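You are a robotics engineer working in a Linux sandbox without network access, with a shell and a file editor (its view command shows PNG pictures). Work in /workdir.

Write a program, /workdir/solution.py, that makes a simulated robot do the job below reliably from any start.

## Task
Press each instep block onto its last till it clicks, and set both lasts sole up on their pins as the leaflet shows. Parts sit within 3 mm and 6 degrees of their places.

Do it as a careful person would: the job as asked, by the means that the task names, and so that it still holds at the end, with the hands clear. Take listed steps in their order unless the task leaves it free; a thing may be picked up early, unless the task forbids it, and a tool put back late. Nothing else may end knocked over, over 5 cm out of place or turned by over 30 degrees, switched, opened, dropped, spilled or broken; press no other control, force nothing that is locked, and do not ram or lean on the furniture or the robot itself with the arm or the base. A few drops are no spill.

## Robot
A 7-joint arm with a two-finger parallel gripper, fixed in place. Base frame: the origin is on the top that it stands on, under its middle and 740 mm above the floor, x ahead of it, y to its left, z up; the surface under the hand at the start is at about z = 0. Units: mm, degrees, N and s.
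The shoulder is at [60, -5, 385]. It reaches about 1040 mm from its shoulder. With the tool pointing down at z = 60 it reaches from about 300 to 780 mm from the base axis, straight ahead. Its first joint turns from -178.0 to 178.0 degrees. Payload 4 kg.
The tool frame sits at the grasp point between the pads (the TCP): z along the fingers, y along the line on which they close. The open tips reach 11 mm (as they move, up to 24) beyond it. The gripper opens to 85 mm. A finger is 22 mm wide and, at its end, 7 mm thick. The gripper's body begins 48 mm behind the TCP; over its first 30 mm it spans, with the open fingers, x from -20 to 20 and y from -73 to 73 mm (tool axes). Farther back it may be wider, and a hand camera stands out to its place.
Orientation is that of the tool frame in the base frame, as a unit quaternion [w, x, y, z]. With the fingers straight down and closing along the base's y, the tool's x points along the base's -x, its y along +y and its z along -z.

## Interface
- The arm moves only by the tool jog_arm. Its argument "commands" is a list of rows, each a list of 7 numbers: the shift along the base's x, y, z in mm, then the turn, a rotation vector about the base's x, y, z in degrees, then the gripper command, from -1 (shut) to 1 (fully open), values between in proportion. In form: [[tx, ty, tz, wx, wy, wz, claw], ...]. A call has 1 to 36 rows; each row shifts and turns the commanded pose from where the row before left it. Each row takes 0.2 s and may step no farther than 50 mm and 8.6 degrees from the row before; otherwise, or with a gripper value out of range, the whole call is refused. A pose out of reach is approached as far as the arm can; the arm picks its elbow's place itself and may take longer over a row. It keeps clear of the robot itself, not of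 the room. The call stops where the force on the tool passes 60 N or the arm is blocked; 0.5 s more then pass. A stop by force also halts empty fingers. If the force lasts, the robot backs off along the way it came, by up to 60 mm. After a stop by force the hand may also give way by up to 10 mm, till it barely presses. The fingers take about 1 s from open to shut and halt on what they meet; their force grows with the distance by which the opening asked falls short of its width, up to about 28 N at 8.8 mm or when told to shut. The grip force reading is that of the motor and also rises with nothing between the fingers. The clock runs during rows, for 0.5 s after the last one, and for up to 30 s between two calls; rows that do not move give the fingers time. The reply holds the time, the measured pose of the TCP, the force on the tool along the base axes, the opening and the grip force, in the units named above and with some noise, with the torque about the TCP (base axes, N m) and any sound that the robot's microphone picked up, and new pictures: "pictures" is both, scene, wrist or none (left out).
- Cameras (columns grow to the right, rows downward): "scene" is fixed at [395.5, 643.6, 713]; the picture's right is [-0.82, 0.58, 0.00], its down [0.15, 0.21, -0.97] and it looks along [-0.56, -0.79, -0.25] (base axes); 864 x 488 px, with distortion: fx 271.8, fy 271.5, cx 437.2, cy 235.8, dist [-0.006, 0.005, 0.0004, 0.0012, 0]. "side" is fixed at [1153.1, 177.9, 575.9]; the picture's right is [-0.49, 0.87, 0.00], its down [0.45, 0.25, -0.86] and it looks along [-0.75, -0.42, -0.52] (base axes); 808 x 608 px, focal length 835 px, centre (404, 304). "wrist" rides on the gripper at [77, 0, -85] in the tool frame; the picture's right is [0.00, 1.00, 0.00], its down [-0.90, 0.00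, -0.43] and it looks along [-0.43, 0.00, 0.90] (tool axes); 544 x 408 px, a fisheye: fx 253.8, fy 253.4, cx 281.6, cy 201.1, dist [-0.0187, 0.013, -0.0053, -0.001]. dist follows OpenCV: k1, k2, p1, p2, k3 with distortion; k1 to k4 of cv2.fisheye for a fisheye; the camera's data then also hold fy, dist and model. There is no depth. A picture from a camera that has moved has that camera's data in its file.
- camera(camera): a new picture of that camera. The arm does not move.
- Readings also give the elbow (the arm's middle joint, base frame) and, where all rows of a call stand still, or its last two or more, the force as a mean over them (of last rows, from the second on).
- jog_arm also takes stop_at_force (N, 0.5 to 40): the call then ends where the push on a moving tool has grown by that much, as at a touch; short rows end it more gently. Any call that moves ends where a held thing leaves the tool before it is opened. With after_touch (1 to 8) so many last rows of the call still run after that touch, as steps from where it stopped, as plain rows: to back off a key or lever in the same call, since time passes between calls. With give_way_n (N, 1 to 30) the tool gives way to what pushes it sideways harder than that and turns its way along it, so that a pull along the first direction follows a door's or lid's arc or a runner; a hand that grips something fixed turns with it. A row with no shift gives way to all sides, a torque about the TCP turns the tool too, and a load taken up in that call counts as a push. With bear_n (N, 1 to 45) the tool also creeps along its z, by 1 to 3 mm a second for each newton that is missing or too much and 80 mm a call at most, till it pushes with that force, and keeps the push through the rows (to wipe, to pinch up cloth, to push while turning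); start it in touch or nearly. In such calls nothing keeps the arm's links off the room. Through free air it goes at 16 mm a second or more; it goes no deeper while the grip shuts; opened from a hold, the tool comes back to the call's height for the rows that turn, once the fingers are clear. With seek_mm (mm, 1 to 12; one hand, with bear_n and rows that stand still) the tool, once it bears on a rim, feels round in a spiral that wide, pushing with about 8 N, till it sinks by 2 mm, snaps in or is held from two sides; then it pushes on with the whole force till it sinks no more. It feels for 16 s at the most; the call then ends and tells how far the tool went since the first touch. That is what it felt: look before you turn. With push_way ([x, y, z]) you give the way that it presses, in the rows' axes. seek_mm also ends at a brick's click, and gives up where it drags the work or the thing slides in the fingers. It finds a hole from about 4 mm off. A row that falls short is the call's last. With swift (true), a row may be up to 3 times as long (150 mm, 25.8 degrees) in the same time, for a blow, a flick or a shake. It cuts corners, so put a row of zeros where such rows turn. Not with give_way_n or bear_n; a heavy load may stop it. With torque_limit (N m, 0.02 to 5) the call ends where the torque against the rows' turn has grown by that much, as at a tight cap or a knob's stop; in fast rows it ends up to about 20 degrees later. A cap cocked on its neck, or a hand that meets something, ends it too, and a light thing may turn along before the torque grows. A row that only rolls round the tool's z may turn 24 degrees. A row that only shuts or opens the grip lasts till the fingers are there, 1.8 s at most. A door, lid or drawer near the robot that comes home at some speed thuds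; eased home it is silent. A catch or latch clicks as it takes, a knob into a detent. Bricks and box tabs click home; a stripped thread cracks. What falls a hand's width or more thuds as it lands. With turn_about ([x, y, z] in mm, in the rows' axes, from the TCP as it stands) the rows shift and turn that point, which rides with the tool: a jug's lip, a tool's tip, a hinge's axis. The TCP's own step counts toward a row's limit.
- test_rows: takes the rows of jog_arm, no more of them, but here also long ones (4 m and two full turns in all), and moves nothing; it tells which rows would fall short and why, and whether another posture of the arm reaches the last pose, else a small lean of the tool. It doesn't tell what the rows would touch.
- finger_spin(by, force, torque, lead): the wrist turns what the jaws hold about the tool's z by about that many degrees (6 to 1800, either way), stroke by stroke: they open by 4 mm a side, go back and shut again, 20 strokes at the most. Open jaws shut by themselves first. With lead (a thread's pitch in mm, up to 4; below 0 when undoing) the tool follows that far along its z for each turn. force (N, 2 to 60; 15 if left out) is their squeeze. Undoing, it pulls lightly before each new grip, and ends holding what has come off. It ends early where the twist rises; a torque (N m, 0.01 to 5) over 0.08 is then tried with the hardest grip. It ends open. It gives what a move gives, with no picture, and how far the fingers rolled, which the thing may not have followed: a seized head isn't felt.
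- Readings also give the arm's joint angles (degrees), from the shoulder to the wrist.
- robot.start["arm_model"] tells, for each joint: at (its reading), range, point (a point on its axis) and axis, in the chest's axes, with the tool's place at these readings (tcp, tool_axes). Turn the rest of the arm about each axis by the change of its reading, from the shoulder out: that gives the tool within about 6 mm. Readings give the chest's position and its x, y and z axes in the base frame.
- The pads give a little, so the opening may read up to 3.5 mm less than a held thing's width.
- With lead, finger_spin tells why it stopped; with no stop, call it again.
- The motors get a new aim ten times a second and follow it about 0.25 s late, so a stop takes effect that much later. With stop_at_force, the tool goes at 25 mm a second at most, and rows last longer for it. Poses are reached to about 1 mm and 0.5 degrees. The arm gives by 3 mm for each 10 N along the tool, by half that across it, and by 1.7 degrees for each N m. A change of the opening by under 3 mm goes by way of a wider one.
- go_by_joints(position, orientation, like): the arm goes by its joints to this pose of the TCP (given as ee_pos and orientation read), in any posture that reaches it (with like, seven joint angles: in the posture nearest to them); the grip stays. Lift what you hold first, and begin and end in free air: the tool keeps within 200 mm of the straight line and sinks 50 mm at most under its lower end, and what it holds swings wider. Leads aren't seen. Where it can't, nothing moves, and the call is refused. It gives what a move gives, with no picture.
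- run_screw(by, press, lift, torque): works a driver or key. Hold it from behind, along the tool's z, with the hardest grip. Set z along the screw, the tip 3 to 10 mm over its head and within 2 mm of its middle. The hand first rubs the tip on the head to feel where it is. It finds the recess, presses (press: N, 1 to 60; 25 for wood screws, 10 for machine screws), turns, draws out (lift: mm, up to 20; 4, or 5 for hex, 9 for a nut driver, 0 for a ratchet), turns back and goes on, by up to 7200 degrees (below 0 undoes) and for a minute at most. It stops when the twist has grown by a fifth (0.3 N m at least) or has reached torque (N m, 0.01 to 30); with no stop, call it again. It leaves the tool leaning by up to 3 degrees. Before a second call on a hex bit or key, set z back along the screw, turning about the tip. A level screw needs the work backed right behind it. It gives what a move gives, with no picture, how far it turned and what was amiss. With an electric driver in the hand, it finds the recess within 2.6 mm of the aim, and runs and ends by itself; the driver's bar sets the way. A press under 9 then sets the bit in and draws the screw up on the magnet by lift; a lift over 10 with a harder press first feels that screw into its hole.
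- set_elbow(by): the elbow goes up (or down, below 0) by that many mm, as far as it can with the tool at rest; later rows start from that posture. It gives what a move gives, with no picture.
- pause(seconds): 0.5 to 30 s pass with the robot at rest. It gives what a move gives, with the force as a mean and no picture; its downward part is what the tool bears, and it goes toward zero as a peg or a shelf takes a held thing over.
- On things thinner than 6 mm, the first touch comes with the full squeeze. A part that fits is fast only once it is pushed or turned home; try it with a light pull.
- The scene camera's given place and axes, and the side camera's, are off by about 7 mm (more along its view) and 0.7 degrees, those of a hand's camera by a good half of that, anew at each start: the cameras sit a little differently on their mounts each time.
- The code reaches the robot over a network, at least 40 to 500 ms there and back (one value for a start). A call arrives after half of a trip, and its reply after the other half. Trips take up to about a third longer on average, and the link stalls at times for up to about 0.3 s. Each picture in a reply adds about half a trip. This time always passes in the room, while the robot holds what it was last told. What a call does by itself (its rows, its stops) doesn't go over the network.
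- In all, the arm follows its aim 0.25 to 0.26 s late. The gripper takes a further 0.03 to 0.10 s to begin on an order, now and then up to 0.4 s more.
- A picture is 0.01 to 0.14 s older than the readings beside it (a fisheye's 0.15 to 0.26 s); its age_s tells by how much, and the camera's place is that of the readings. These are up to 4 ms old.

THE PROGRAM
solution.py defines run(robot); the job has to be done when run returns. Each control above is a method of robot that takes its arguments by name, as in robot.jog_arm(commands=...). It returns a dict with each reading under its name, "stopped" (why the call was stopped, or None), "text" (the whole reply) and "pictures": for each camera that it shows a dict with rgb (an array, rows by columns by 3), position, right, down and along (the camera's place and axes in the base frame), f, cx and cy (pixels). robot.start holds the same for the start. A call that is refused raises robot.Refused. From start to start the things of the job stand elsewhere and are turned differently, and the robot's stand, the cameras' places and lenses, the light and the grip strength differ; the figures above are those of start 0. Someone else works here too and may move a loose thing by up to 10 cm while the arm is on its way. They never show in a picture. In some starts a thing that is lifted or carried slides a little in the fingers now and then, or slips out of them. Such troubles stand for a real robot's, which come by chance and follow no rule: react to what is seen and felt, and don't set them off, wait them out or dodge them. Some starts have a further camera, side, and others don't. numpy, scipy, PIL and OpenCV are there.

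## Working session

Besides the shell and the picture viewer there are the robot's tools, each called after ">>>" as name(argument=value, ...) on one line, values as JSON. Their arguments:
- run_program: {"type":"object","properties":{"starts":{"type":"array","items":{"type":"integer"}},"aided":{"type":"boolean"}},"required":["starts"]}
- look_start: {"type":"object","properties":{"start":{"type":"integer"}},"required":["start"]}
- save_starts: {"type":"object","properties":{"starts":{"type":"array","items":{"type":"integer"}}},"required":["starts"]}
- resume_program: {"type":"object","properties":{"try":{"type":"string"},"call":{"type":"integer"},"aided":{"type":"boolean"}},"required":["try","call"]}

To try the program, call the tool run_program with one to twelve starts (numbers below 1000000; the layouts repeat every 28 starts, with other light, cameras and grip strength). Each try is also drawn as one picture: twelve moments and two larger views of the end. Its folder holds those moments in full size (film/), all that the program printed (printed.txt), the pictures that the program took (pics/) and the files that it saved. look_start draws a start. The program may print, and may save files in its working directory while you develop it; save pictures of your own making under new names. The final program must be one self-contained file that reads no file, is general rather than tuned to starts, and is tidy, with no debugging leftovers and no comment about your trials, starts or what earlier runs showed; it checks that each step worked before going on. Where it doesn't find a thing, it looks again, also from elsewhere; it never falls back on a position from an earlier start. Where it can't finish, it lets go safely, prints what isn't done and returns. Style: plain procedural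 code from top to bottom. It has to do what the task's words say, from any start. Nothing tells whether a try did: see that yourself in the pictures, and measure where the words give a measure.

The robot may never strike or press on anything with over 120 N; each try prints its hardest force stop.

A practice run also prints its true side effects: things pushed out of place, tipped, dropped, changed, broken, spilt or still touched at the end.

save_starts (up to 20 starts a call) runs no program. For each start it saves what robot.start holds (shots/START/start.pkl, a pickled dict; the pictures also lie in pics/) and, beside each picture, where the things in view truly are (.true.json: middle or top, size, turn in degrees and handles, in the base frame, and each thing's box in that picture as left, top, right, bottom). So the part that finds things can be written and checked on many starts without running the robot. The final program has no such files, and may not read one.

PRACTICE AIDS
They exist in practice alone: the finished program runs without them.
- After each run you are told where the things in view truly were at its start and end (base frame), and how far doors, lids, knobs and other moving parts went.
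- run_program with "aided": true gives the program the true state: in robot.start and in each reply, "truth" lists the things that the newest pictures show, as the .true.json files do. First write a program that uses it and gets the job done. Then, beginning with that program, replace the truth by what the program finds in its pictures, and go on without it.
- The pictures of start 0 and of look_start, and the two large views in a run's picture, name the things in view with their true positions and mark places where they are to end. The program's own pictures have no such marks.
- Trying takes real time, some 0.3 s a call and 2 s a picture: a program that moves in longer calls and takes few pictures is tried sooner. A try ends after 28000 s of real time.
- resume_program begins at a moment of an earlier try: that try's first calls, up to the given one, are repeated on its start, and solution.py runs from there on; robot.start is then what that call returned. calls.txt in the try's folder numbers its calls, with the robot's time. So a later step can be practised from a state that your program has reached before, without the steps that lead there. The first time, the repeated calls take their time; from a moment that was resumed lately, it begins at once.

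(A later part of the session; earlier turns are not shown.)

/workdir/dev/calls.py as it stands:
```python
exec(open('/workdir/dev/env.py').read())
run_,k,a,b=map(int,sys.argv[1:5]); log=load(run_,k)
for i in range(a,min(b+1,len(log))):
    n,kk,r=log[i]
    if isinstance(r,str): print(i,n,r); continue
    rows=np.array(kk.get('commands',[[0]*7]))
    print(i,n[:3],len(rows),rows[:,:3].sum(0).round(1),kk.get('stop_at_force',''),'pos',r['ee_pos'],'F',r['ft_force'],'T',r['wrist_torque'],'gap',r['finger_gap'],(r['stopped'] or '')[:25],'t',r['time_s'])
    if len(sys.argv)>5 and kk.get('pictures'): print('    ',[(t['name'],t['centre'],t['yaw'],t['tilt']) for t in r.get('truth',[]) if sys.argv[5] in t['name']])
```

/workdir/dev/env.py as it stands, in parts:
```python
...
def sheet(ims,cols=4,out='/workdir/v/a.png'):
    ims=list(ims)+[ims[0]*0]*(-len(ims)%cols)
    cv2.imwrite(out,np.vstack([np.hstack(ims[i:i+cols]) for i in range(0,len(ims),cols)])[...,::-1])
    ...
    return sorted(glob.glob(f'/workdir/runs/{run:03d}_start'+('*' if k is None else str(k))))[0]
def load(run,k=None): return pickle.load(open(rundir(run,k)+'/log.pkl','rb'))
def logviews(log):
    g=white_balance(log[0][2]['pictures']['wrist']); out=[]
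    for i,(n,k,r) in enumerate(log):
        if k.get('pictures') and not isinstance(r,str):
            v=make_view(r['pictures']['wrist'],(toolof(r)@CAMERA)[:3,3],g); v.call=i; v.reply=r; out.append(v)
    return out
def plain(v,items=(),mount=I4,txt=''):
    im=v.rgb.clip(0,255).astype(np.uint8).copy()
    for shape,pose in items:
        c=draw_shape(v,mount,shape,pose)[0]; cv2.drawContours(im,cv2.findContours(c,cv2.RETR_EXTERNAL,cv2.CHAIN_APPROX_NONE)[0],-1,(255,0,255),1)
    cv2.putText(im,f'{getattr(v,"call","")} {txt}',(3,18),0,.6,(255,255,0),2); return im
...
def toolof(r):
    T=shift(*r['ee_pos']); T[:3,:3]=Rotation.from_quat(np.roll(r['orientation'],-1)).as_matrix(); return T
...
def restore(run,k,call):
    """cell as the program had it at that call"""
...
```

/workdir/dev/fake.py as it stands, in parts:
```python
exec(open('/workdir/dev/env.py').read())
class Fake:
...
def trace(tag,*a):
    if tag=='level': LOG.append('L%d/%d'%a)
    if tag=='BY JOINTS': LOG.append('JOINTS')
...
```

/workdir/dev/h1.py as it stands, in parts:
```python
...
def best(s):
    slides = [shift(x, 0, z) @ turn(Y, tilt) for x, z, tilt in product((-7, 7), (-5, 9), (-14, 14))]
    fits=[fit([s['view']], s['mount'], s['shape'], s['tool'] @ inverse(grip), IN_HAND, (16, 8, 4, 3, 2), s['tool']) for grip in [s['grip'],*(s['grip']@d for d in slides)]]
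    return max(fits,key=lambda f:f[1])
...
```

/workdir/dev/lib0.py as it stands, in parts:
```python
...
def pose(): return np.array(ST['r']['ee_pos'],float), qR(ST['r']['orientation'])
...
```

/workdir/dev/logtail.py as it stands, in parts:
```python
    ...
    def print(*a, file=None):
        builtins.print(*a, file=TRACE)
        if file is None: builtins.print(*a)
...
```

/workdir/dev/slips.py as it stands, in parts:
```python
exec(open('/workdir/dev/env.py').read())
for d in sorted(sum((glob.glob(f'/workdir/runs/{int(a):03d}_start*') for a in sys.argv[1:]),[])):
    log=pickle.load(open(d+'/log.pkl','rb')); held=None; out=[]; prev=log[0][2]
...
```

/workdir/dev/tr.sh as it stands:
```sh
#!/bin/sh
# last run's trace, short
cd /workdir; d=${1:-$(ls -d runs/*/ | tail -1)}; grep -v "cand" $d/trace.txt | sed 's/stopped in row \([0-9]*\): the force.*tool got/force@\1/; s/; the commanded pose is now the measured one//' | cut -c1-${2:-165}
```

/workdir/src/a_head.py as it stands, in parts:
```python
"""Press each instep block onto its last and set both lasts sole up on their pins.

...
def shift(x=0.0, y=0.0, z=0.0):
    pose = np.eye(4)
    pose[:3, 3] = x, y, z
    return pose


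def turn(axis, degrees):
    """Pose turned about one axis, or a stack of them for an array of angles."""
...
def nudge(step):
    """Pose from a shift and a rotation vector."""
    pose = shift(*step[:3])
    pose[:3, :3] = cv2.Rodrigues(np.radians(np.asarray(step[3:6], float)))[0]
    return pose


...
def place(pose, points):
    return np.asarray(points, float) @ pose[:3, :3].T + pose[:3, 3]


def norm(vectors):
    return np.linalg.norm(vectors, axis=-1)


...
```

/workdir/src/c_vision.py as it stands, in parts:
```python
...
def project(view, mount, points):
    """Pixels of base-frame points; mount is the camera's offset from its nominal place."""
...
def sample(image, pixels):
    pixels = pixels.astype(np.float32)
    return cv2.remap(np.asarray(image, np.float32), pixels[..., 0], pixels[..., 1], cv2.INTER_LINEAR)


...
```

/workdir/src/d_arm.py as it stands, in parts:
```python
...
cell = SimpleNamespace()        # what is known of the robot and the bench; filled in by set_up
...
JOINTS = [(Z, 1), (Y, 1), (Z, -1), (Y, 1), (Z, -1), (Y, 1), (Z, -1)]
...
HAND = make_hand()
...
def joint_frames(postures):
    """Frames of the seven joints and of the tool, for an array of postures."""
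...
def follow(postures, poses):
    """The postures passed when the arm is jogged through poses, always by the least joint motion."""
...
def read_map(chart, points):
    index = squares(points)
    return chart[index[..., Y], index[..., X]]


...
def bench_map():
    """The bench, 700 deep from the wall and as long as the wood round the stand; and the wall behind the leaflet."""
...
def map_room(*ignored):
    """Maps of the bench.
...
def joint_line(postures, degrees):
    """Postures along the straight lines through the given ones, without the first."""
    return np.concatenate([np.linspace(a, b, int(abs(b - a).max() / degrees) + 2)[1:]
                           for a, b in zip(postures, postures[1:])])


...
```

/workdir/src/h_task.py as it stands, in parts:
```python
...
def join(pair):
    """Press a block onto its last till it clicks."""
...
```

View /workdir/runs/030_start14/film.png

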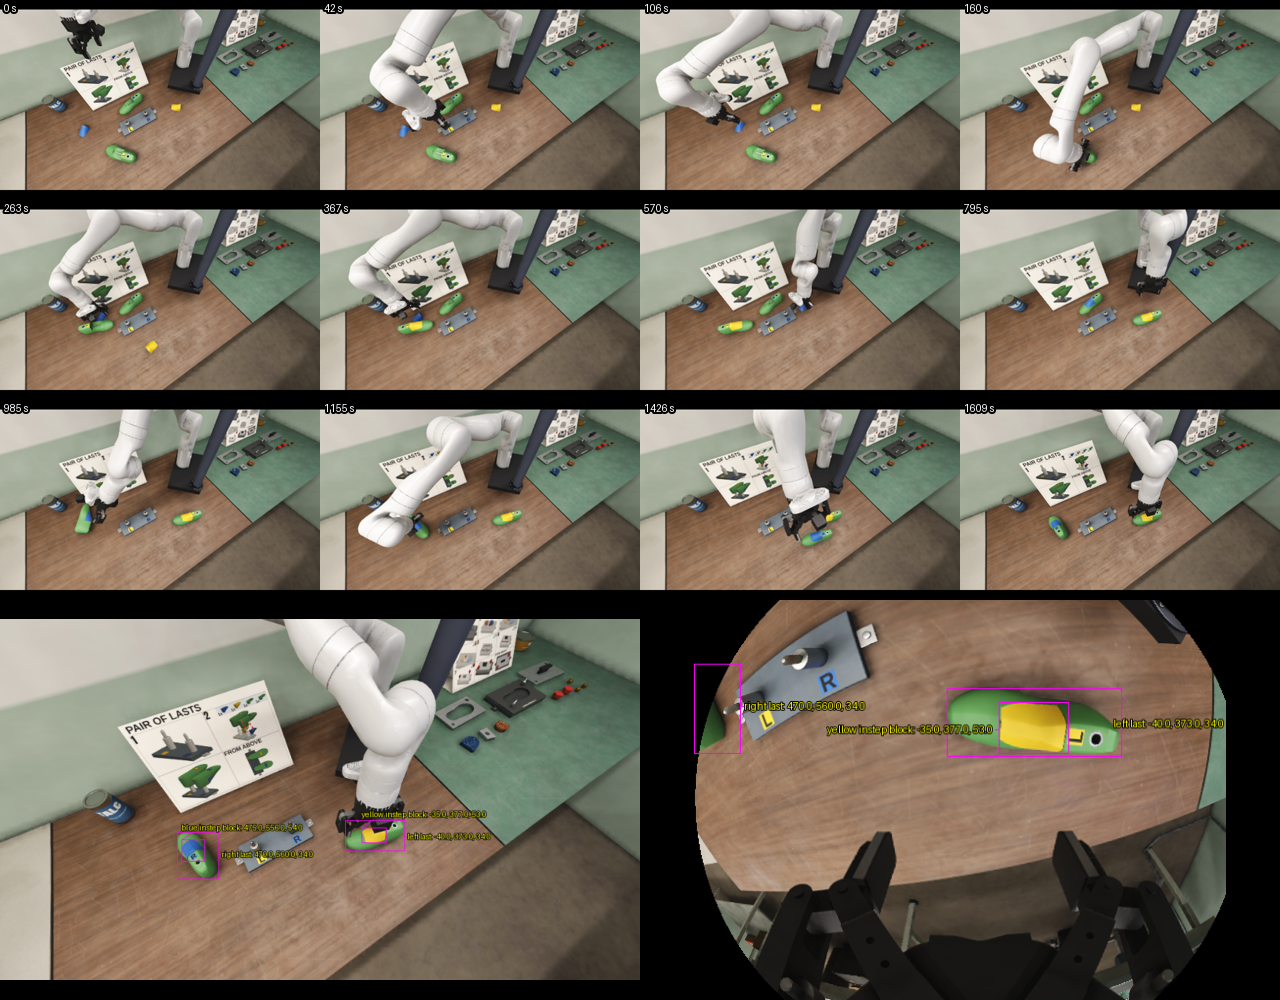

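```bash
cd /workdir; dev/tr.sh runs/030_start8 175 | grep -v "STEP let_go\| check .* 0.00 \|force@\| block .* 0\.9\| track .* 0\.[89]" | sed -n '8,175p'
```

```text
   41 STEP join blue
   52 gap 58.3
   54 grip right last 0.70 [  98. -265.   34.] err [0.2 0.6 0.2] yaw 0.0 tilt 0.0/0 [-1.2   0.32 36.    0.04  0.43  8.69] 7 True
join: the right last does not sit in the fingers as it should
   55 grip right last 0.70 [  98. -265.   35.] err [ 0.4  0.5 -0.7] yaw -0.1 tilt 0.0/0 [ 0.07  0.19 -0.01 -0.05 -0.01  0.1 ] 1 True
   55 level 12 98.91
   56 -- jog_arm stopped in row 10: the held thing left the tool [] 0.0
let_go: the right last slipped out of the fingers
   58 STEP join yellow
   73 track yellow block 0.78 [ 571. -323.   16.] err [ 0.4 -0.1 -0.2] yaw -0.8 tilt 0.0/0
   79 gap 48.2
   80 level 11 129.31
   86 -- jog_arm None ['heard: snap'] 46.3
   86 seat True -0.18 [1.8, -0.3, 3.6]
   89 STEP join blue
  100 block blue 0 2015 0.0
  107 gap 58.1
  108 level 15 61.2
  110 grip right last 0.83 [  66. -428.   69.] err [ 0.5 -0.9 -0.3] yaw 0.4 tilt 0.2/0 [-0.3  -0.78  1.39  0.03  0.03 -0.25] 1 True
  115 touch -0.59
  124 track blue block 1.00 [ 853. -134.   16.] err [ 0.2  0.3 -0.2] yaw 0.3 tilt 0.0/0
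  128 gap 57.2
  129 level 16 59.12
  131 grip blue block 0.93 [652. -70.  50.] err [-0.7 -0.  -0.7] yaw -0.1 tilt 1.8/1 [-0.03 -0.27  1.13 -1.48  0.8   0.19] 1 True
  136 touch 0.25
  142 track blue block 1.00 [650. -69.  16.] err [-0.6 -0.1 -0.2] yaw 0.1 tilt 0.0/0
  146 gap 47.9
  147 level 40 129.3
  154 -- jog_arm None ['heard: snap'] 47.9
  154 seat True -0.09 [-0.3, 1.4, 9.6]
  157 STEP mount yellow
  168 gap 57.1
  169 level 29 109.7
  170 -- jog_arm stopped in row 26: the held thing left the tool [] 23.6
mount: the hand was stopped: stopped in row 26: the held thing left the tool
let_go: the left last slipped out of the fingers
  173 STEP mount blue
  181 gap 57.2
  182 level 19 109.7
  184 grip right last 0.47 [  67. -428.  129.] err [2.8 0.7 0.3] yaw -2.7 tilt 89.2/90 [ 1.01 -0.66  2.54  1.03 -1.04  0.18] 7 True
  186 touch 1.69
  192 gap 58.8
  193 level 35 167.71
  196 grip right last 0.70 [ 396. -228.  138.] err [0.  0.9 0.2] yaw -179.7 tilt 141.0/140 [15.31 -0.93 -7.39 -0.23 38.91 -0.49] 7 True
mount: the right last does not sit in the fingers as it should
  197 grip right last 0.69 [ 396. -228.  138.] err [0.1 0.8 0.2] yaw -179.7 tilt 141.0/140 [-0.01  0.02  0.02  0.   -0.01 -0.02] 1 True
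  197 level 25 162.2
  199 grip right last 0.86 [  64. -429.   57.] err [ 0.5  0.2 -0.3] yaw -179.6 tilt 156.9/156 [ 0.06 -0.42  0.06  0.17  0.01  0.29] 1 True
  201 touch -0.54
  204 STEP mount yellow
  221 gap 57.0
  222 level 19 109.7
  223 -- jog_arm stopped in row 19: the held thing left the tool [] 0.1
mount: the left last slipped out of the fingers
  225 STEP mount blue
  234 block blue 1 0 0.0
  240 block blue 1 0 0.0
  243 gap 58.6
  244 level 25 167.71
  246 grip right last 0.67 [ 396. -260.  141.] err [-0.1  0.6  0.2] yaw 179.4 tilt 177.3/177 [ 0.45 -1.39  0.21 -2.59  0.36  0.42] 1 True
  248 pin -1.81 [0.1, -2.7, 3.0] [0.05, 0.03, 0.01]
  250 STEP mount yellow
  264 gap 57.0
  265 level 23 109.7
  267 grip left last 0.53 [568.  27. 115.] err [  7.4  51.6 -15.7] yaw 1.0 tilt 27.8/90 [-21.38   0.27  25.07   0.09 -62.19  -1.13] 7 True
mount: the left last does not sit in the fingers as it should
  268 grip left last 0.55 [568.  27. 115.] err [  6.9  51.7 -15.7] yaw 1.4 tilt 27.8/90 [ 0.02 -0.1  -0.03 -0.13  0.01 -0.35] 7 True
  268 level 18 146.63
  270 grip left last 0.55 [ 741. -114.   69.] err [ 18.8  34.9 -37.4] yaw 1.1 tilt 0.4/62 [-1.15 -0.04  0.02  0.24  0.02 -0.37] 7 True
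  272 grip left last 0.56 [ 735. -122.   66.] err [ 11.2  23.6 -28.9] yaw 0.9 tilt 10.2/52 [11.53 -0.21 -4.68  0.21 10.36  0.2 ] 7 True
  272 level 5 84.44
  274 grip left last 0.55 [ 741. -116.   70.] err [  8.7  18.  -32.9] yaw 1.0 tilt 1.6/42 [ 0.96  0.34 -0.31  0.02  1.72  0.31] 7 True
let_go: the left last did not touch the bench
  278 STEP set_down_here
  282 STEP mount yellow
  296 gap 58.2
  297 level 8 61.5
  299 grip left last 0.59 [ 739. -117.   69.] err [-1.5  0.2 -0.1] yaw 0.2 tilt 1.0/0 [ 0.43  0.4   0.29 -0.77 -0.43 -0.36] 7 True
  302 touch -0.09
  313 gap 57.3
  315 grip left last 0.77 [ 742. -114.   40.] err [0.  0.8 0.3] yaw -0.3 tilt 0.2/0 [-0.29  0.97 28.4   0.03 -0.07 -0.2 ] 7 True
mount: the left last does not sit in the fingers as it should
  316 grip left last 0.74 [ 742. -114.   40.] err [0.  0.8 0.2] yaw -0.4 tilt 0.2/1 [ 0.   -0.    0.01 -0.02 -0.02  0.02] 1 True
  316 level 5 90.41
  318 grip left last 0.76 [ 740. -115.   70.] err [ 0.2  0.8 -0.3] yaw -0.3 tilt 0.3/1 [-0.12  0.15 -0.01  0.07 -0.05  0.04] 1 True
  321 touch 0.0
  324 STEP mount yellow
  331 gap 57.1
  332 level 52 181.27
  333 -- jog_arm stopped in row 26: the held thing left the tool [] 0.1
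mount: the left last slipped out of the fingers
  334 STEP mount yellow
  351 gap 56.8
  352 level 44 181.39
  353 -- jog_arm stopped in row 7: the held thing left the tool [] 0.0
mount: the left last slipped out of the fingers
  354 STEP mount yellow
  366 gap 56.9
  367 level 45 181.15
  370 grip left last 0.56 [  69. -387.  133.] err [-1.   0.3  1.5] yaw -152.5 tilt 91.3/90 [-3.53  0.41  3.86  1.19  1.41  0.94] 7 True
  372 touch 2.83
  377 gap 58.8
  378 level 39 209.91
  379 -- jog_arm stopped in row 20: the held thing left the tool [] 0.0
mount: the left last slipped out of the fingers
  381 STEP mount yellow
  386 turn left last (0, 0.97, 0.23) (0, 0.52, -0.85) 222
  394 gap 68.9
  395 level 22 88.36
  397 grip left last 0.80 [  64. -432.   82.] err [ 0.2 -0.4 -0. ] yaw 0.5 tilt 31.0/33 [-0.11  0.31 -0.14 -0.65 -0.17  0.45] 1 True
  400 touch 0.12
  416 track left last 0.79 [  49. -425.   35.] err [-0.1  0.3  0.3] yaw 0.2 tilt 0.0/0
  420 gap 58.0
  421 level 13 60.56
  423 grip left last 0.56 [  22. -429.   68.] err [ 1.3 -0.  -1.4] yaw 0.4 tilt 2.8/1 [ 1.51  1.02  1.83  2.1   1.16 -0.35] 7 True
  426 touch 0.1
  440 gap 56.8
  441 level 19 109.7
  442 -- jog_arm stopped in row 22: the held thing left the tool [] 0.2
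mount: the left last slipped out of the fingers
  444 STEP mount yellow
  468 gap 56.8
  469 level 21 109.7
  471 grip left last 0.55 [  64. -431.  131.] err [ 0.6 -0.6  1.2] yaw 178.8 tilt 91.3/90 [-1.35  0.95  0.33  0.35  1.21 -0.04] 7 True
  476 touch 2.05
  481 gap 58.6
  482 level 42 209.91
  485 grip left last 0.72 [ 514. -233.  129.] err [-0.7  0.7  0.3] yaw 179.3 tilt 163.0/163 [ 18.4    1.47 -10.53   1.96  17.07  -1.73] 7 True
mount: the left last does not sit in the fingers as it should
  486 grip left last 0.71 [ 514. -234.  129.] err [-0.6  0.6  0.4] yaw 179.2 tilt 163.1/163 [-0.01  0.02  0.03 -0.01 -0.1  -0.03] 1 True
  486 level 30 211.6
  488 grip left last 0.74 [  65. -429.   59.] err [-0.3  0.6  0.1] yaw -179.9 tilt 158.3/158 [ 0.05 -0.21 -0.32  0.23 -1.17  0.14] 1 True
  490 touch 0.62
  493 STEP mount yellow
  498 block yellow 1 0 0.0
  502 block yellow 1 0 0.0
  507 gap 57.8
  508 level 31 204.25
  510 grip left last 0.81 [ 516. -262.  139.] err [-0.3  0.3  0.1] yaw 179.7 tilt 179.1/179 [-0.4   1.16 -0.56  1.01 -0.   -0.39] 1 True
  513 pin -0.98 [-0.1, -1.9, 2.7] [0.07, 0.04, 0.01]
  515 STEP press_home blue
  519 press 0.99 [0.6, -0.2, 0.9]
  521 STEP press_home yellow
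  525 press 0.88 [-0.3, -0.6, 0.8]
  527 STEP check blue
  533 check right last 0.95 [ 396. -263.   87.] err [ 1.   0.3 -0. ] yaw -179.7 tilt 176.6/176 -0.7 [ 1.21  0.95  0.22 -0.64  0.53  0.03]
  533 block blue 3 263 0.54
  533 STEP check yellow
  540 check left last 0.94 [ 515. -263.   87.] err [-0.   0.1  0.1] yaw -179.8 tilt 176.8/176 0.16 [ 0.23  0.9   0.4  -0.82  0.26  0.02]
  540 block yellow 3 270 0.6
calls 540 pics 88 cpu 154 sim 1378.4
```

```bash
cd /workdir; cat > dev/moved.py <<'E'
exec(open('/workdir/dev/env.py').read())
# when did the leaflet or other things move?
for d in sorted(sum((glob.glob(f'/workdir/runs/{int(a):03d}_start*') for a in sys.argv[1:]),[])):
    log=pickle.load(open(d+'/log.pkl','rb')); seen={}
    for i,(n,k,r) in enumerate(log):
        if isinstance(r,str): continue
        if i and not k.get('pictures'): continue
        for t in r.get('truth',[]):
            if 'last' in t['name'].split()[-1] or 'block' in t['name']: continue
            if t['name'] in seen and norm(np.subtract(seen[t['name']][1],t['centre']))>1.5: print(d[-12:],t['name'],seen[t['name']],'->',i,t['centre'])
            seen[t['name']]=(i,t['centre'])
E
python dev/moved.py 29 30; grep -h " block .* [23] " runs/030_*/trace.txt | grep -v "grip\|track\|cand"; grep -h "seat \| pin \|press " runs/030_*/trace.txt | cut -c1-60 | awk '{printf "%s %s %s; ", $2,$3,($2=="seat"?$4:"")}'; grep -c "BY JOINTS" runs/030_*/trace.txt
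```

```text
/030_start13 last leaflet (154, [664.0, -162.0, 133.0]) -> 169 [667.0, -161.0, 133.0]
/030_start14 last leaflet (355, [489.0, 252.0, 133.0]) -> 360 [511.0, 234.0, 133.0]
  344 block blue 3 443 0.77
  367 block blue 3 435 0.74
  374 block yellow 3 359 0.86
  198 block yellow 3 453 0.74
  222 block yellow 3 462 0.81
  229 block blue 3 35 0.11
  232 block blue 3 423 0.68
  178 block yellow 3 391 0.52
  187 block blue 3 484 0.65
  250 block yellow 3 380 0.85
  259 block blue 3 460 0.8
  384 block blue 3 36 0.11
  387 block blue 3 400 0.67
  393 block yellow 3 225 0.6
  533 block blue 3 263 0.54
  540 block yellow 3 270 0.6
  227 block yellow 3 443 0.85
  236 block blue 3 438 0.6
seat False 1.34; seat True -0.1; seat True -0.13; pin 4.52 ; pin 8.14 ; pin -0.33 ; press 0.74 ; press 0.67 ; press 0.64 ; seat True 0.31; seat True 0.2; pin -0.91 ; pin -0.04 ; press 0.97 ; press 0.97 ; press 0.97 ; seat True 0.17; seat True 0.45; pin -0.84 ; pin -0.74 ; press 0.49 ; press 0.99 ; seat True -0.38; seat True 0.32; pin -0.27 ; pin 0.96 ; press 0.88 ; press 0.88 ; seat True 3.76; seat True 0.49; seat True -0.27; seat True -0.54; pin -0.93 ; pin 0.05 ; press 1.08 ; press 0.88 ; seat True -0.18; seat True -0.09; pin -1.81 ; pin -0.98 ; press 0.99 ; press 0.88 ; seat True 0.01; seat True -0.45; pin -1.22 ; pin -1.0 ; press 0.89 ; press 0.89 ; runs/030_start10/trace.txt:0
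runs/030_start11/trace.txt:0
runs/030_start12/trace.txt:0
runs/030_start13/trace.txt:0
runs/030_start14/trace.txt:4
runs/030_start7/trace.txt:1
runs/030_start8/trace.txt:0
runs/030_start9/trace.txt:1
```

```bash
cd /workdir; cat > dev/pv.py <<'E'
exec(open('/workdir/dev/env.py').read())
# pv.py RUN START:call ... : wrist pictures
ims=[]
for a in sys.argv[2:]:
    k,c=map(int,a.split(':')); V=logviews(load(int(sys.argv[1]),k)); ims.append(plain(min(V,key=lambda v:abs(v.call-c)),txt=f's{k}'))
sheet(ims,3)
E
python dev/pv.py 30 8:267 8:270 8:533 14:354 14:360 14:102 7:384 7:393 12:178; python dev/calls.py 30 13 150 170 | cut -c1-170; dev/tr.sh runs/030_start13 | awk '$1>=150 && $1<=172'
```

```text
150 jog 7 [0. 0. 0.]  pos [539.6, 10.7, 134.0] F [0.3, -0.1, 0.3] T [-0.03, -0.01, 0.0] gap 84.6  t 401.8
151 go_ 1 [0 0 0]  pos [439.1, -144.7, 155.6] F [0.5, -0.4, 0.0] T [0.03, 0.0, -0.03] gap 84.6  t 404.4
152 go_ 1 [0 0 0]  pos [344.6, -294.2, 118.6] F [-0.2, 0.2, 0.5] T [0.0, -0.02, -0.04] gap 84.6  t 406.6
153 go_ 1 [0 0 0]  pos [347.1, -364.7, 112.2] F [-1.1, -0.2, -0.1] T [0.0, -0.02, 0.02] gap 84.6  t 408.8
154 jog 2 [0. 0. 0.]  pos [347.3, -364.7, 112.3] F [-0.2, -0.1, 0.3] T [0.02, 0.04, -0.01] gap 84.6  t 409.8
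155 jog 4 [ -7.5 -14.5 -31.8] 10 pos [340.2, -379.7, 80.3] F [-0.4, -0.6, -0.3] T [0.0, 0.03, 0.01] gap 84.6  t 412.5
156 jog 8 [-14.1 -23.1 -53.3] 10 pos [326.5, -401.9, 27.4] F [-0.2, 0.1, 1.2] T [-0.01, 0.03, 0.02] gap 84.6  t 416.0
157 jog 3 [-0.4 -0.9 -0.4]  pos [325.8, -403.1, 27.2] F [-0.6, -0.2, -0.5] T [-0.01, 0.01, 0.02] gap 84.6  t 417.3
158 jog 7 [0. 0. 0.]  pos [326.2, -403.1, 27.5] F [-0.4, -0.4, 0.3] T [0.13, 0.01, -0.01] gap 56.8  t 420.1
159 jog 6 [-0.1  0.3 34.5]  pos [325.9, -402.8, 60.9] F [-1.1, 0.5, -3.1] T [-0.03, 0.03, -0.02] gap 56.8  t 422.0
160 jog 22 [12.9 24.4 48.8]  pos [338.7, -379.2, 110.5] F [-0.5, 0.2, 0.1] T [0.01, -0.02, 0.0] gap 0.1 stopped in row 21: the he t 430.4
161 jog 7 [0. 0. 0.]  pos [338.8, -379.2, 110.6] F [-0.5, 0.3, 0.0] T [0.03, -0.02, 0.03] gap 85.3  t 433.6
162 jog 7 [0. 0. 0.]  pos [338.8, -379.2, 110.6] F [-0.5, 0.1, 0.0] T [0.03, 0.0, -0.01] gap 85.3  t 436.0
163 go_ 1 [0 0 0]  pos [359.0, -339.0, 119.6] F [0.5, 0.2, 0.1] T [-0.01, -0.01, -0.02] gap 85.3  t 438.7
164 go_ 1 [0 0 0]  pos [385.4, -289.4, 146.2] F [0.1, 0.3, -0.2] T [0.01, 0.03, -0.02] gap 85.3  t 441.6
165 go_ 1 [0 0 0]  pos [398.6, -247.9, 177.8] F [-0.4, -0.1, -0.4] T [0.01, -0.01, 0.0] gap 85.3  t 444.6
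166 go_ 1 [0 0 0]  pos [404.0, -212.2, 214.7] F [0.1, -0.8, 0.5] T [0.01, 0.0, 0.0] gap 85.3  t 447.4
167 go_ 1 [0 0 0]  pos [541.9, -13.7, 119.3] F [-0.6, -0.6, 0.2] T [0.0, 0.01, -0.01] gap 85.3  t 450.8
168 jog 3 [-0.   0.2 -7.7]  pos [541.7, -13.9, 111.6] F [-0.1, -0.3, 0.4] T [0.02, 0.02, 0.0] gap 85.3  t 452.1
169 jog 2 [0. 0. 0.]  pos [541.8, -13.9, 111.6] F [0.0, -0.4, 0.9] T [-0.03, -0.02, 0.04] gap 85.3  t 453.2
170 jog 4 [ -1.5  15.7 -31.1] 10 pos [540.8, 1.7, 80.6] F [0.1, 0.0, 0.9] T [0.02, 0.0, 0.03] gap 85.3  t 455.9
  154 track right last 0.89 [ 336. -385.   35.] err [0.2 0.5 0.3] yaw -0.1 tilt 0.0/0
  154 block blue 1 5056 0.96
  158 gap 56.8
  159 level 19 109.7
  160 -- jog_arm stopped in row 21: the held thing left the tool [] 0.1
  160 STEP let_go
  161 STEP mount yellow
  169 track left last 0.88 [539.   9.  35.] err [ 0.4 -0.   0.3] yaw -0.3 tilt 0.0/0
  169 block yellow 1 5038 0.98
```

View /workdir/v/a.png

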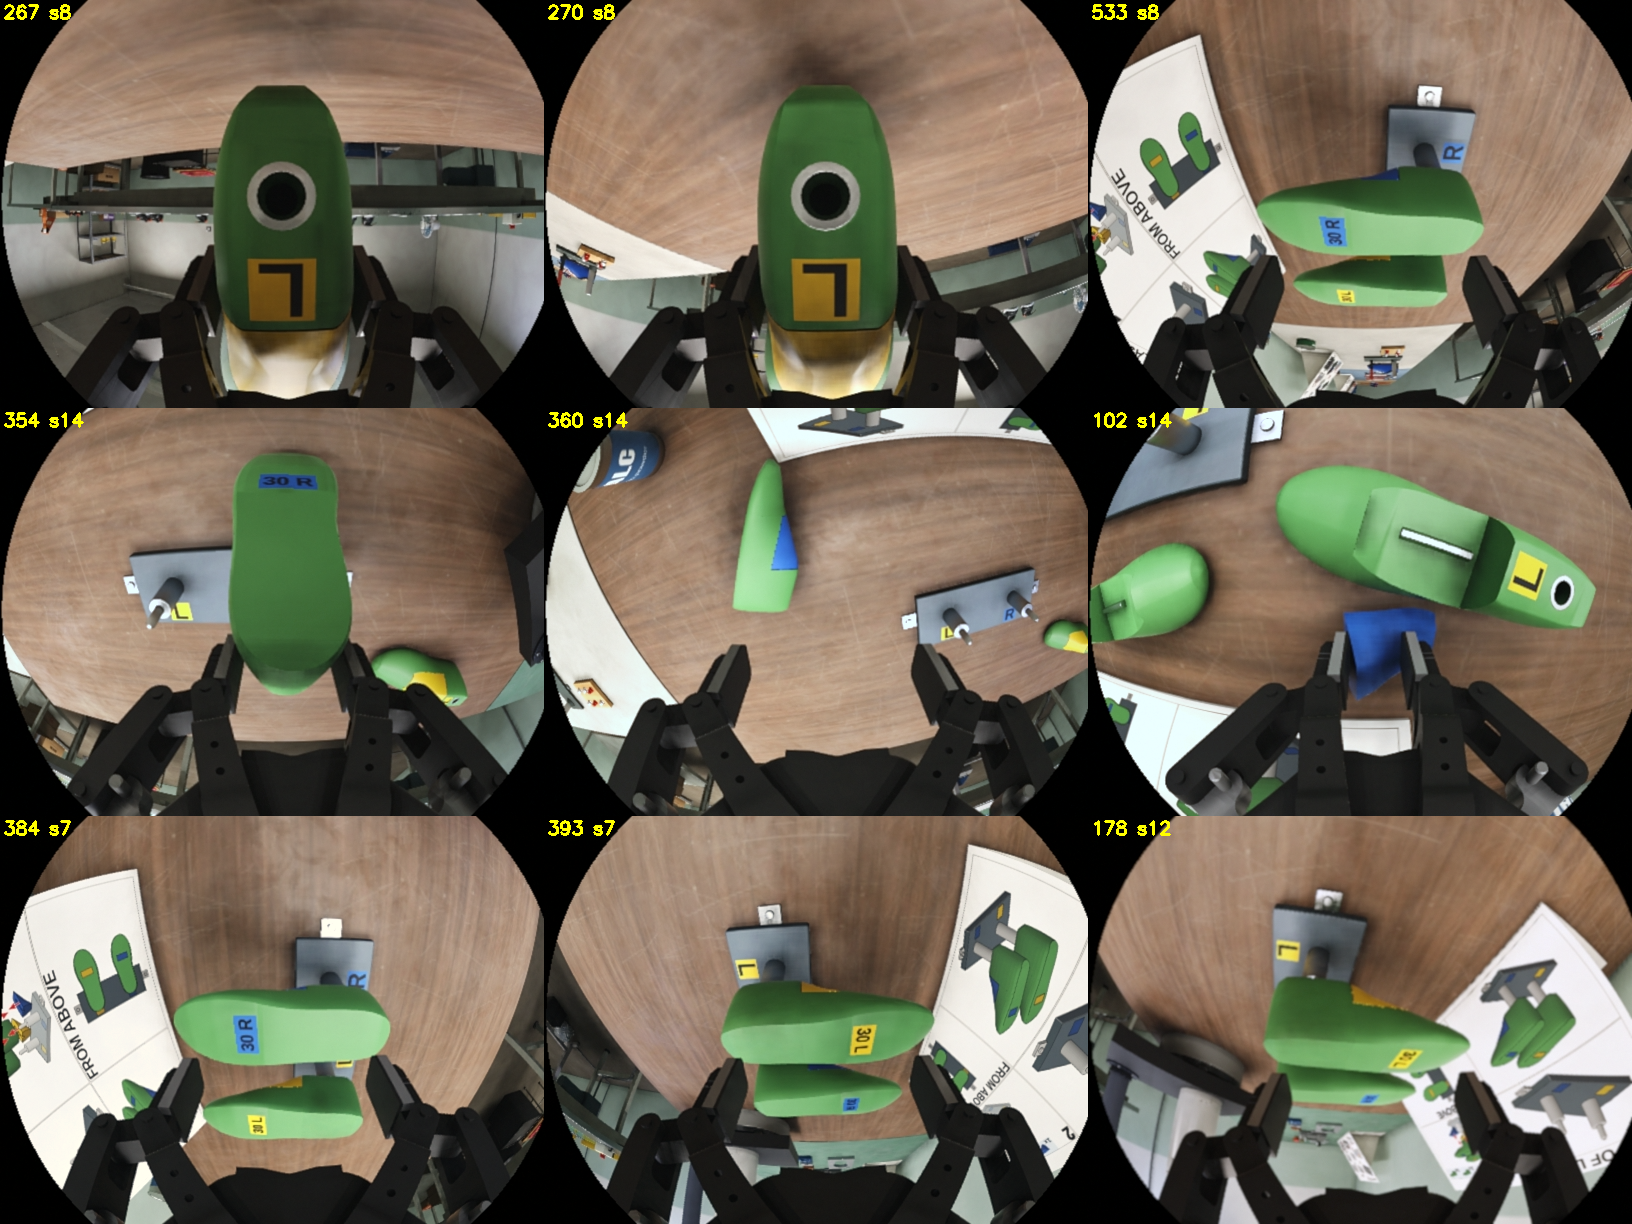

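```bash
cd /workdir; cat > dev/near.py <<'E'
exec(open('/workdir/dev/env.py').read())
from scipy.spatial import cKDTree
run_=int(sys.argv[1])
for k in map(int,sys.argv[2:]):
    log=load(run_,k); restore(run_,k,len(log)-1 if not isinstance(log[-1][2],str) else len(log)-2)
    t=[t for n,kk,r in log if not isinstance(r,str) for t in r.get('truth',[]) if 'leaflet' in t['name']][0]
    L=shift(*t['centre'][:2])@turn(Z,t['yaw']+90)@shift(x=-5)
    tree=cKDTree(place(L,[[-95+150*t,y,265*t] for t in np.linspace(0,1,60) for y in np.linspace(-212,212,85)]))
    out=[]; q=np.array(log[0][2]['joint angles'])
    for i,(n,kk,r) in enumerate(log):
        if isinstance(r,str) or not i: continue
        q1=np.array(r['joint angles']); 
        if n=='jog_arm':
            T=joint_frames(q)[7]; P=[]
            for row in kk['commands']: T=shift(*T[:3,3])@nudge(row[:6])@shift(*-T[:3,3])@T; P.append(T)
            line=follow(q[None],P)[:,0] if not r['stopped'] else q1[None]
        else: line=joint_line([q,q1],2)
        F=joint_frames(line); q=q1
        h=min(tree.query(place(T,HAND))[0].min() for T in F[:,7])
        a=tree.query((F[:,3,:3,3][:,None]+(F[:,5,:3,3]-F[:,3,:3,3])[:,None]*np.linspace(0,1,9)[:,None]).reshape(-1,3))[0].min()
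        if h<30 or a<95: out.append('%d%s h%d a%d'%(i,n[0],h,a))
    print(k,' | '.join(out))
E
OMP_NUM_THREADS=1 python dev/near.py 30 13 7 8 9 10 11 12 14; python dev/calls.py 30 13 169 186 'right last' | grep -A1 "\[(" | grep "\[("
```

```text
13 205j h22 a206 | 206j h22 a207 | 207j h22 a189 | 208j h23 a159 | 209j h28 a161
7 175j h21 a222 | 176j h20 a222 | 177j h20 a220 | 178j h23 a227 | 296j h23 a190 | 297j h22 a190 | 298j h23 a190 | 299j h22 a190 | 300j h22 a190 | 301j h24 a195
8 
9 
10 204j h22 a135 | 205j h21 a134 | 206j h22 a135 | 207j h22 a134 | 208j h26 a139
11 
12 
14 
     [('right last', [382.0, -300.0, 34.0], -40.0, 0)]
     [('right last', [382.0, -300.0, 34.0], -40.0, 0)]
```

```bash
cd /workdir; cat > dev/m1.py <<'E'
exec(open('/workdir/dev/env.py').read())
ims=[]
for k in map(int,sys.argv[2:]):
    log=restore(int(sys.argv[1]),k,30); V=logviews(log)[:12]
    g=np.dstack([*np.meshgrid(np.arange(-650,650,2.),np.arange(500,-800,-2.)),np.zeros((650,650))])[...,[1,0,2]]*[1,-1,1]
    P=place(cell.stand,g); best=np.full((650,650),1e9); im=np.zeros((650,650,3),np.float32)
    for v in V:
        px=project(v,cell.mount,P); ok=(px>8).all(-1)&(px<[536,400]).all(-1)&(norm(px-v.centre)<265)&(sample(v.blind,px)<.5); d=norm(P-v.pose[:3,3])/v.pose[2,3]**1.5
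        use=ok&(d<best); im[use]=sample(v.rgb,px)[use]; best[use]=d[use]
    im=im.clip(0,255).astype(np.uint8); room=map_room()
    for m,c in ((read_map(bench_map()[0],P),(255,0,0)),(read_map(room.space,P)>105,(0,255,0)),(read_map(room.tight,P)>0,(255,255,0)),(abs(norm(P[...,:2]-cell.shoulder[:2])-490)<210,(0,255,255))):
        cv2.drawContours(im,cv2.findContours(np.uint8(m),cv2.RETR_LIST,cv2.CHAIN_APPROX_NONE)[0],-1,c,1)
    cv2.putText(im,str(k),(5,20),0,.7,(255,255,255),2); ims.append(im)
sheet(ims,3)
E
OMP_NUM_THREADS=1 python dev/m1.py 30 7 8 9 11 13 14
```

```text
(no output)
```

View /workdir/v/a.png

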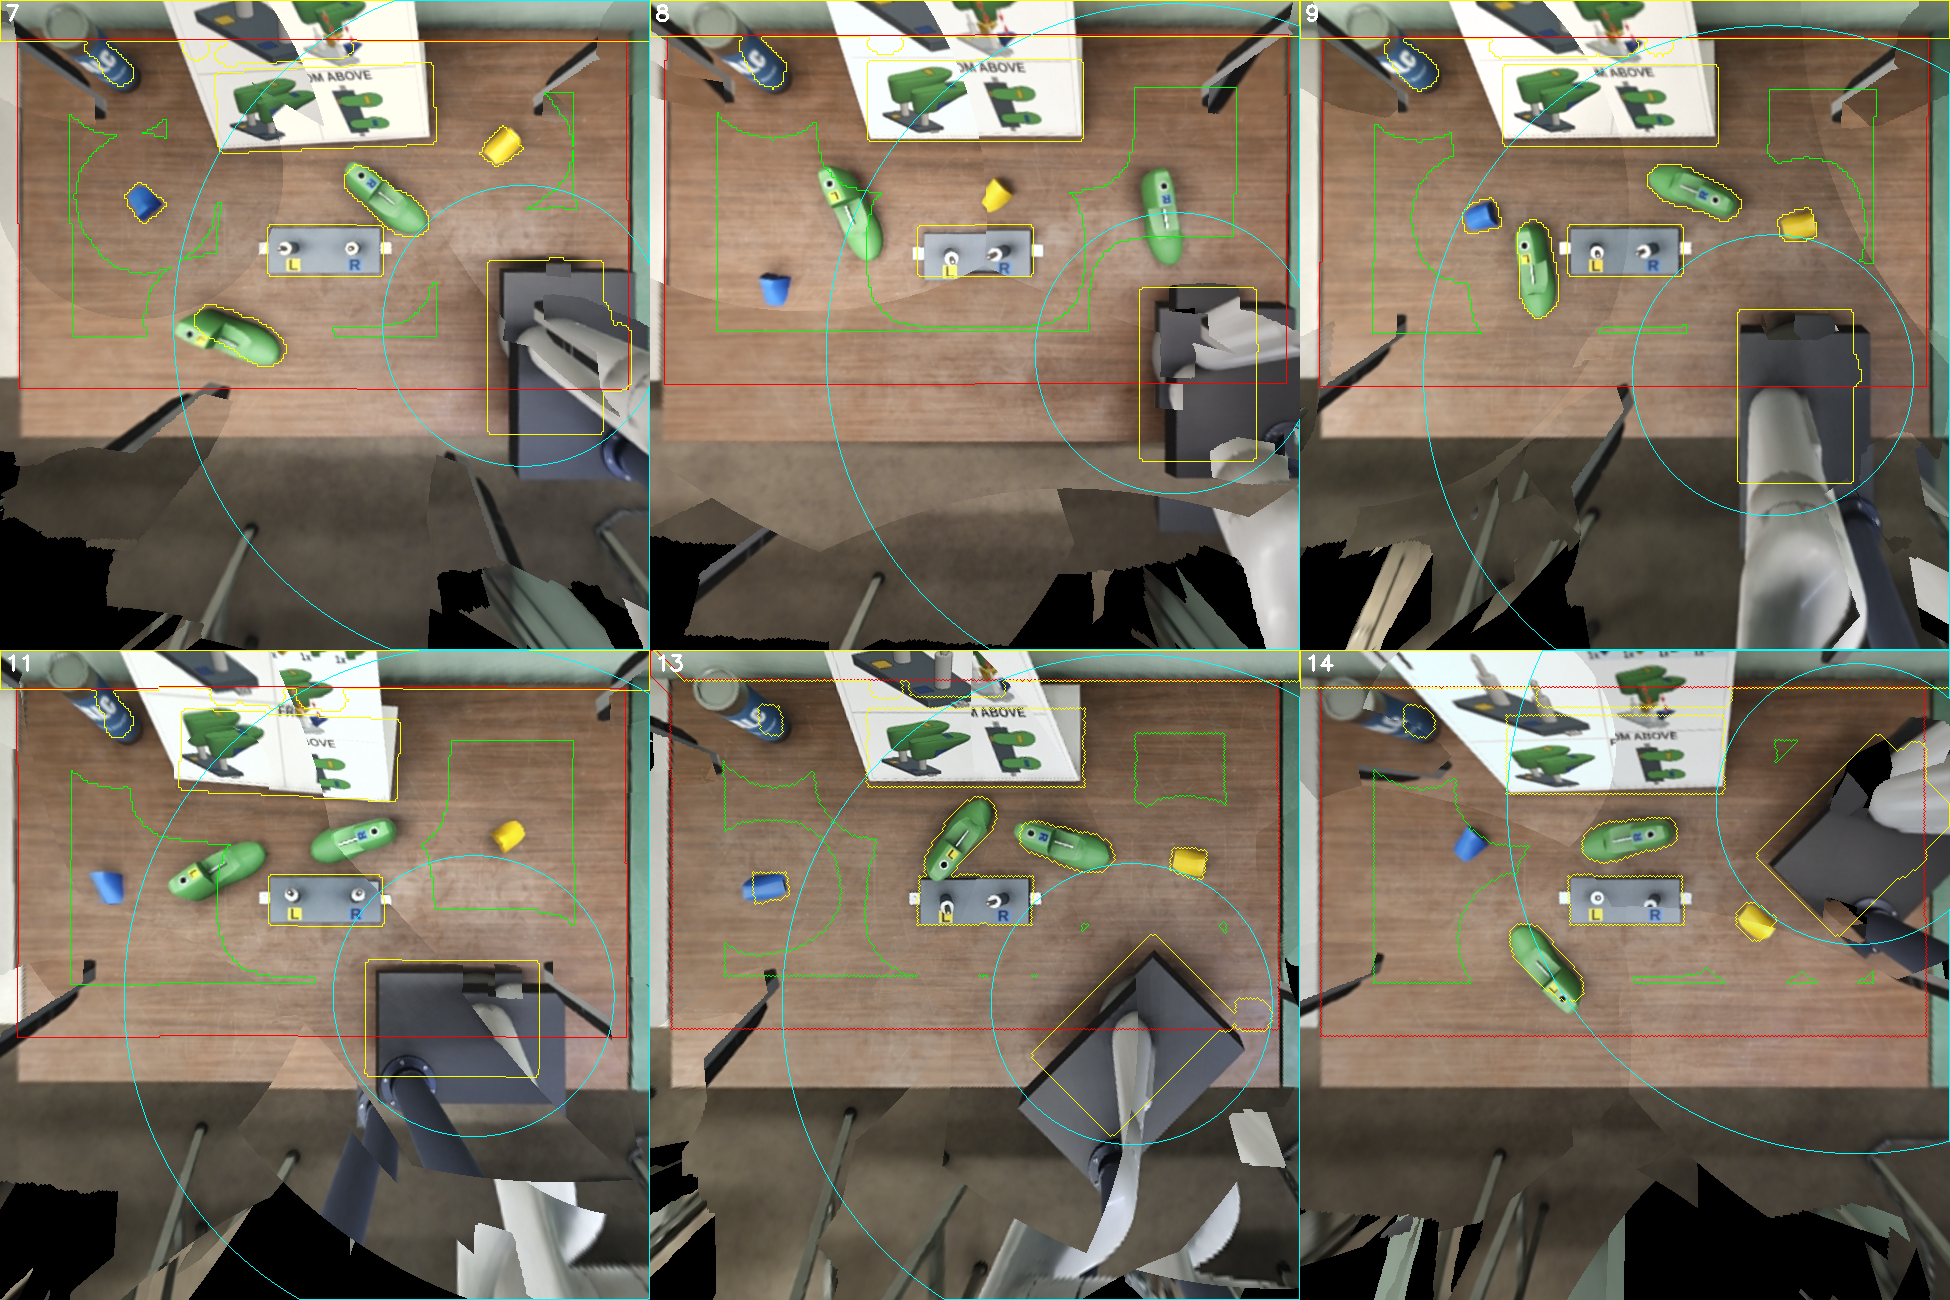

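```bash
cd /workdir; cat > dev/fall.py <<'E'
exec(open('/workdir/dev/env.py').read())
R=[]
for d in sorted(sum((glob.glob(f'/workdir/runs/{int(a):03d}_start*') for a in sys.argv[1:]),[])):
    log=pickle.load(open(d+'/log.pkl','rb')); L=open(d+'/trace.txt').read().splitlines()
    for j,l in enumerate(L):
        if 'slipped out' in l:
            name=l.split('the ')[1].split(' slipped')[0].replace('block','instep block'); c=int(L[j+1].split()[0]); r=log[c][2]; T=toolof(r)
            t=[t for n,k,rr in log[c+1:] if not isinstance(rr,str) and k.get('pictures') for t in rr.get('truth',[]) if t['name']==name]
            if t: R.append((name[-5:],int(T[2,3]),int(np.degrees(np.arccos(-T[2,2]))),int(norm(np.subtract(t[0]['centre'][:2],T[:2,3]))),t[0]['tilt'],t[0]['centre'][2],d[-11:],c,log[c][0][:3]))
for r in sorted(R): print(*r,sep='\t')
E
python dev/fall.py 29 30
```

```text
 last	75	15	33	105	26.0	/029_start1	365	jog
 last	84	27	146	156	23.0	/029_start3	139	jog
 last	85	14	34	104	27.0	/029_start1	463	jog
 last	87	27	74	104	27.0	/029_start3	163	jog
 last	87	36	44	105	26.0	/029_start1	388	jog
 last	89	31	98	104	27.0	030_start14	356	jog
 last	89	58	82	104	27.0	/029_start1	239	jog
 last	93	4	88	0	34.0	/030_start8	56	jog
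 last	98	0	23	0	34.0	/030_start7	55	jog
 last	100	26	114	105	26.0	/030_start9	117	jog
 last	100	27	147	104	27.0	/030_start8	379	jog
 last	101	12	115	104	27.0	030_start10	182	jog
 last	101	34	58	0	34.0	/029_start1	293	jog
 last	101	51	86	0	34.0	/030_start8	223	jog
 last	103	30	23	0	34.0	/030_start8	171	jog
 last	104	30	29	0	34.0	030_start14	451	jog
 last	106	26	4	156	23.0	/030_start9	89	jog
 last	106	27	19	0	34.0	030_start14	471	go_
 last	108	62	101	0	34.0	/030_start8	442	jog
 last	110	62	90	0	34.0	030_start13	160	jog
 last	111	6	179	156	23.0	030_start14	334	jog
 last	112	62	25	0	34.0	/029_start4	156	jog
 last	131	27	23	0	34.0	030_start14	435	jog
 last	150	26	112	0	34.0	/030_start8	333	jog
 last	153	26	93	104	27.0	/029_start4	182	jog
 last	154	26	64	0	34.0	/030_start8	353	jog
 last	183	26	64	0	34.0	/029_start1	190	jog
 last	184	27	141	104	27.0	/029_start1	218	jog
 last	198	26	86	105	26.0	/029_start1	323	jog
 last	211	26	112	104	27.0	/029_start1	445	jog
 last	216	32	199	156	23.0	/030_start7	283	go_
block	53	0	53	0	16.0	030_start14	85	jog
block	53	10	86	0	16.0	/029_start2	121	jog
block	53	14	54	0	16.0	030_start10	64	jog
block	54	0	40	0	16.0	030_start14	180	jog
block	54	0	49	0	16.0	/029_start4	59	jog
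block	56	0	7	0	16.0	/030_start7	38	jog
block	56	4	33	0	16.0	/030_start7	155	jog
block	57	0	17	0	16.0	/030_start7	204	jog
block	58	0	6	0	16.0	030_start14	163	jog
block	59	14	3	0	16.0	030_start13	63	jog
block	59	24	12	0	16.0	030_start11	64	jog
block	61	0	24	0	16.0	030_start13	85	jog
block	68	0	80	0	16.0	/029_start3	72	jog
block	77	0	84	0	16.0	/030_start7	81	jog
block	83	0	77	0	16.0	/030_start7	134	jog
block	93	0	68	0	16.0	/030_start7	225	jog
block	98	10	18	0	16.0	030_start14	103	jog
block	104	0	80	0	16.0	030_start14	200	jog
block	118	0	70	0	16.0	/030_start8	40	jog
block	127	0	85	0	16.0	/029_start4	89	jog
block	128	0	70	0	16.0	/029_start2	74	go_
block	139	10	94	0	16.0	030_start14	45	go_
```

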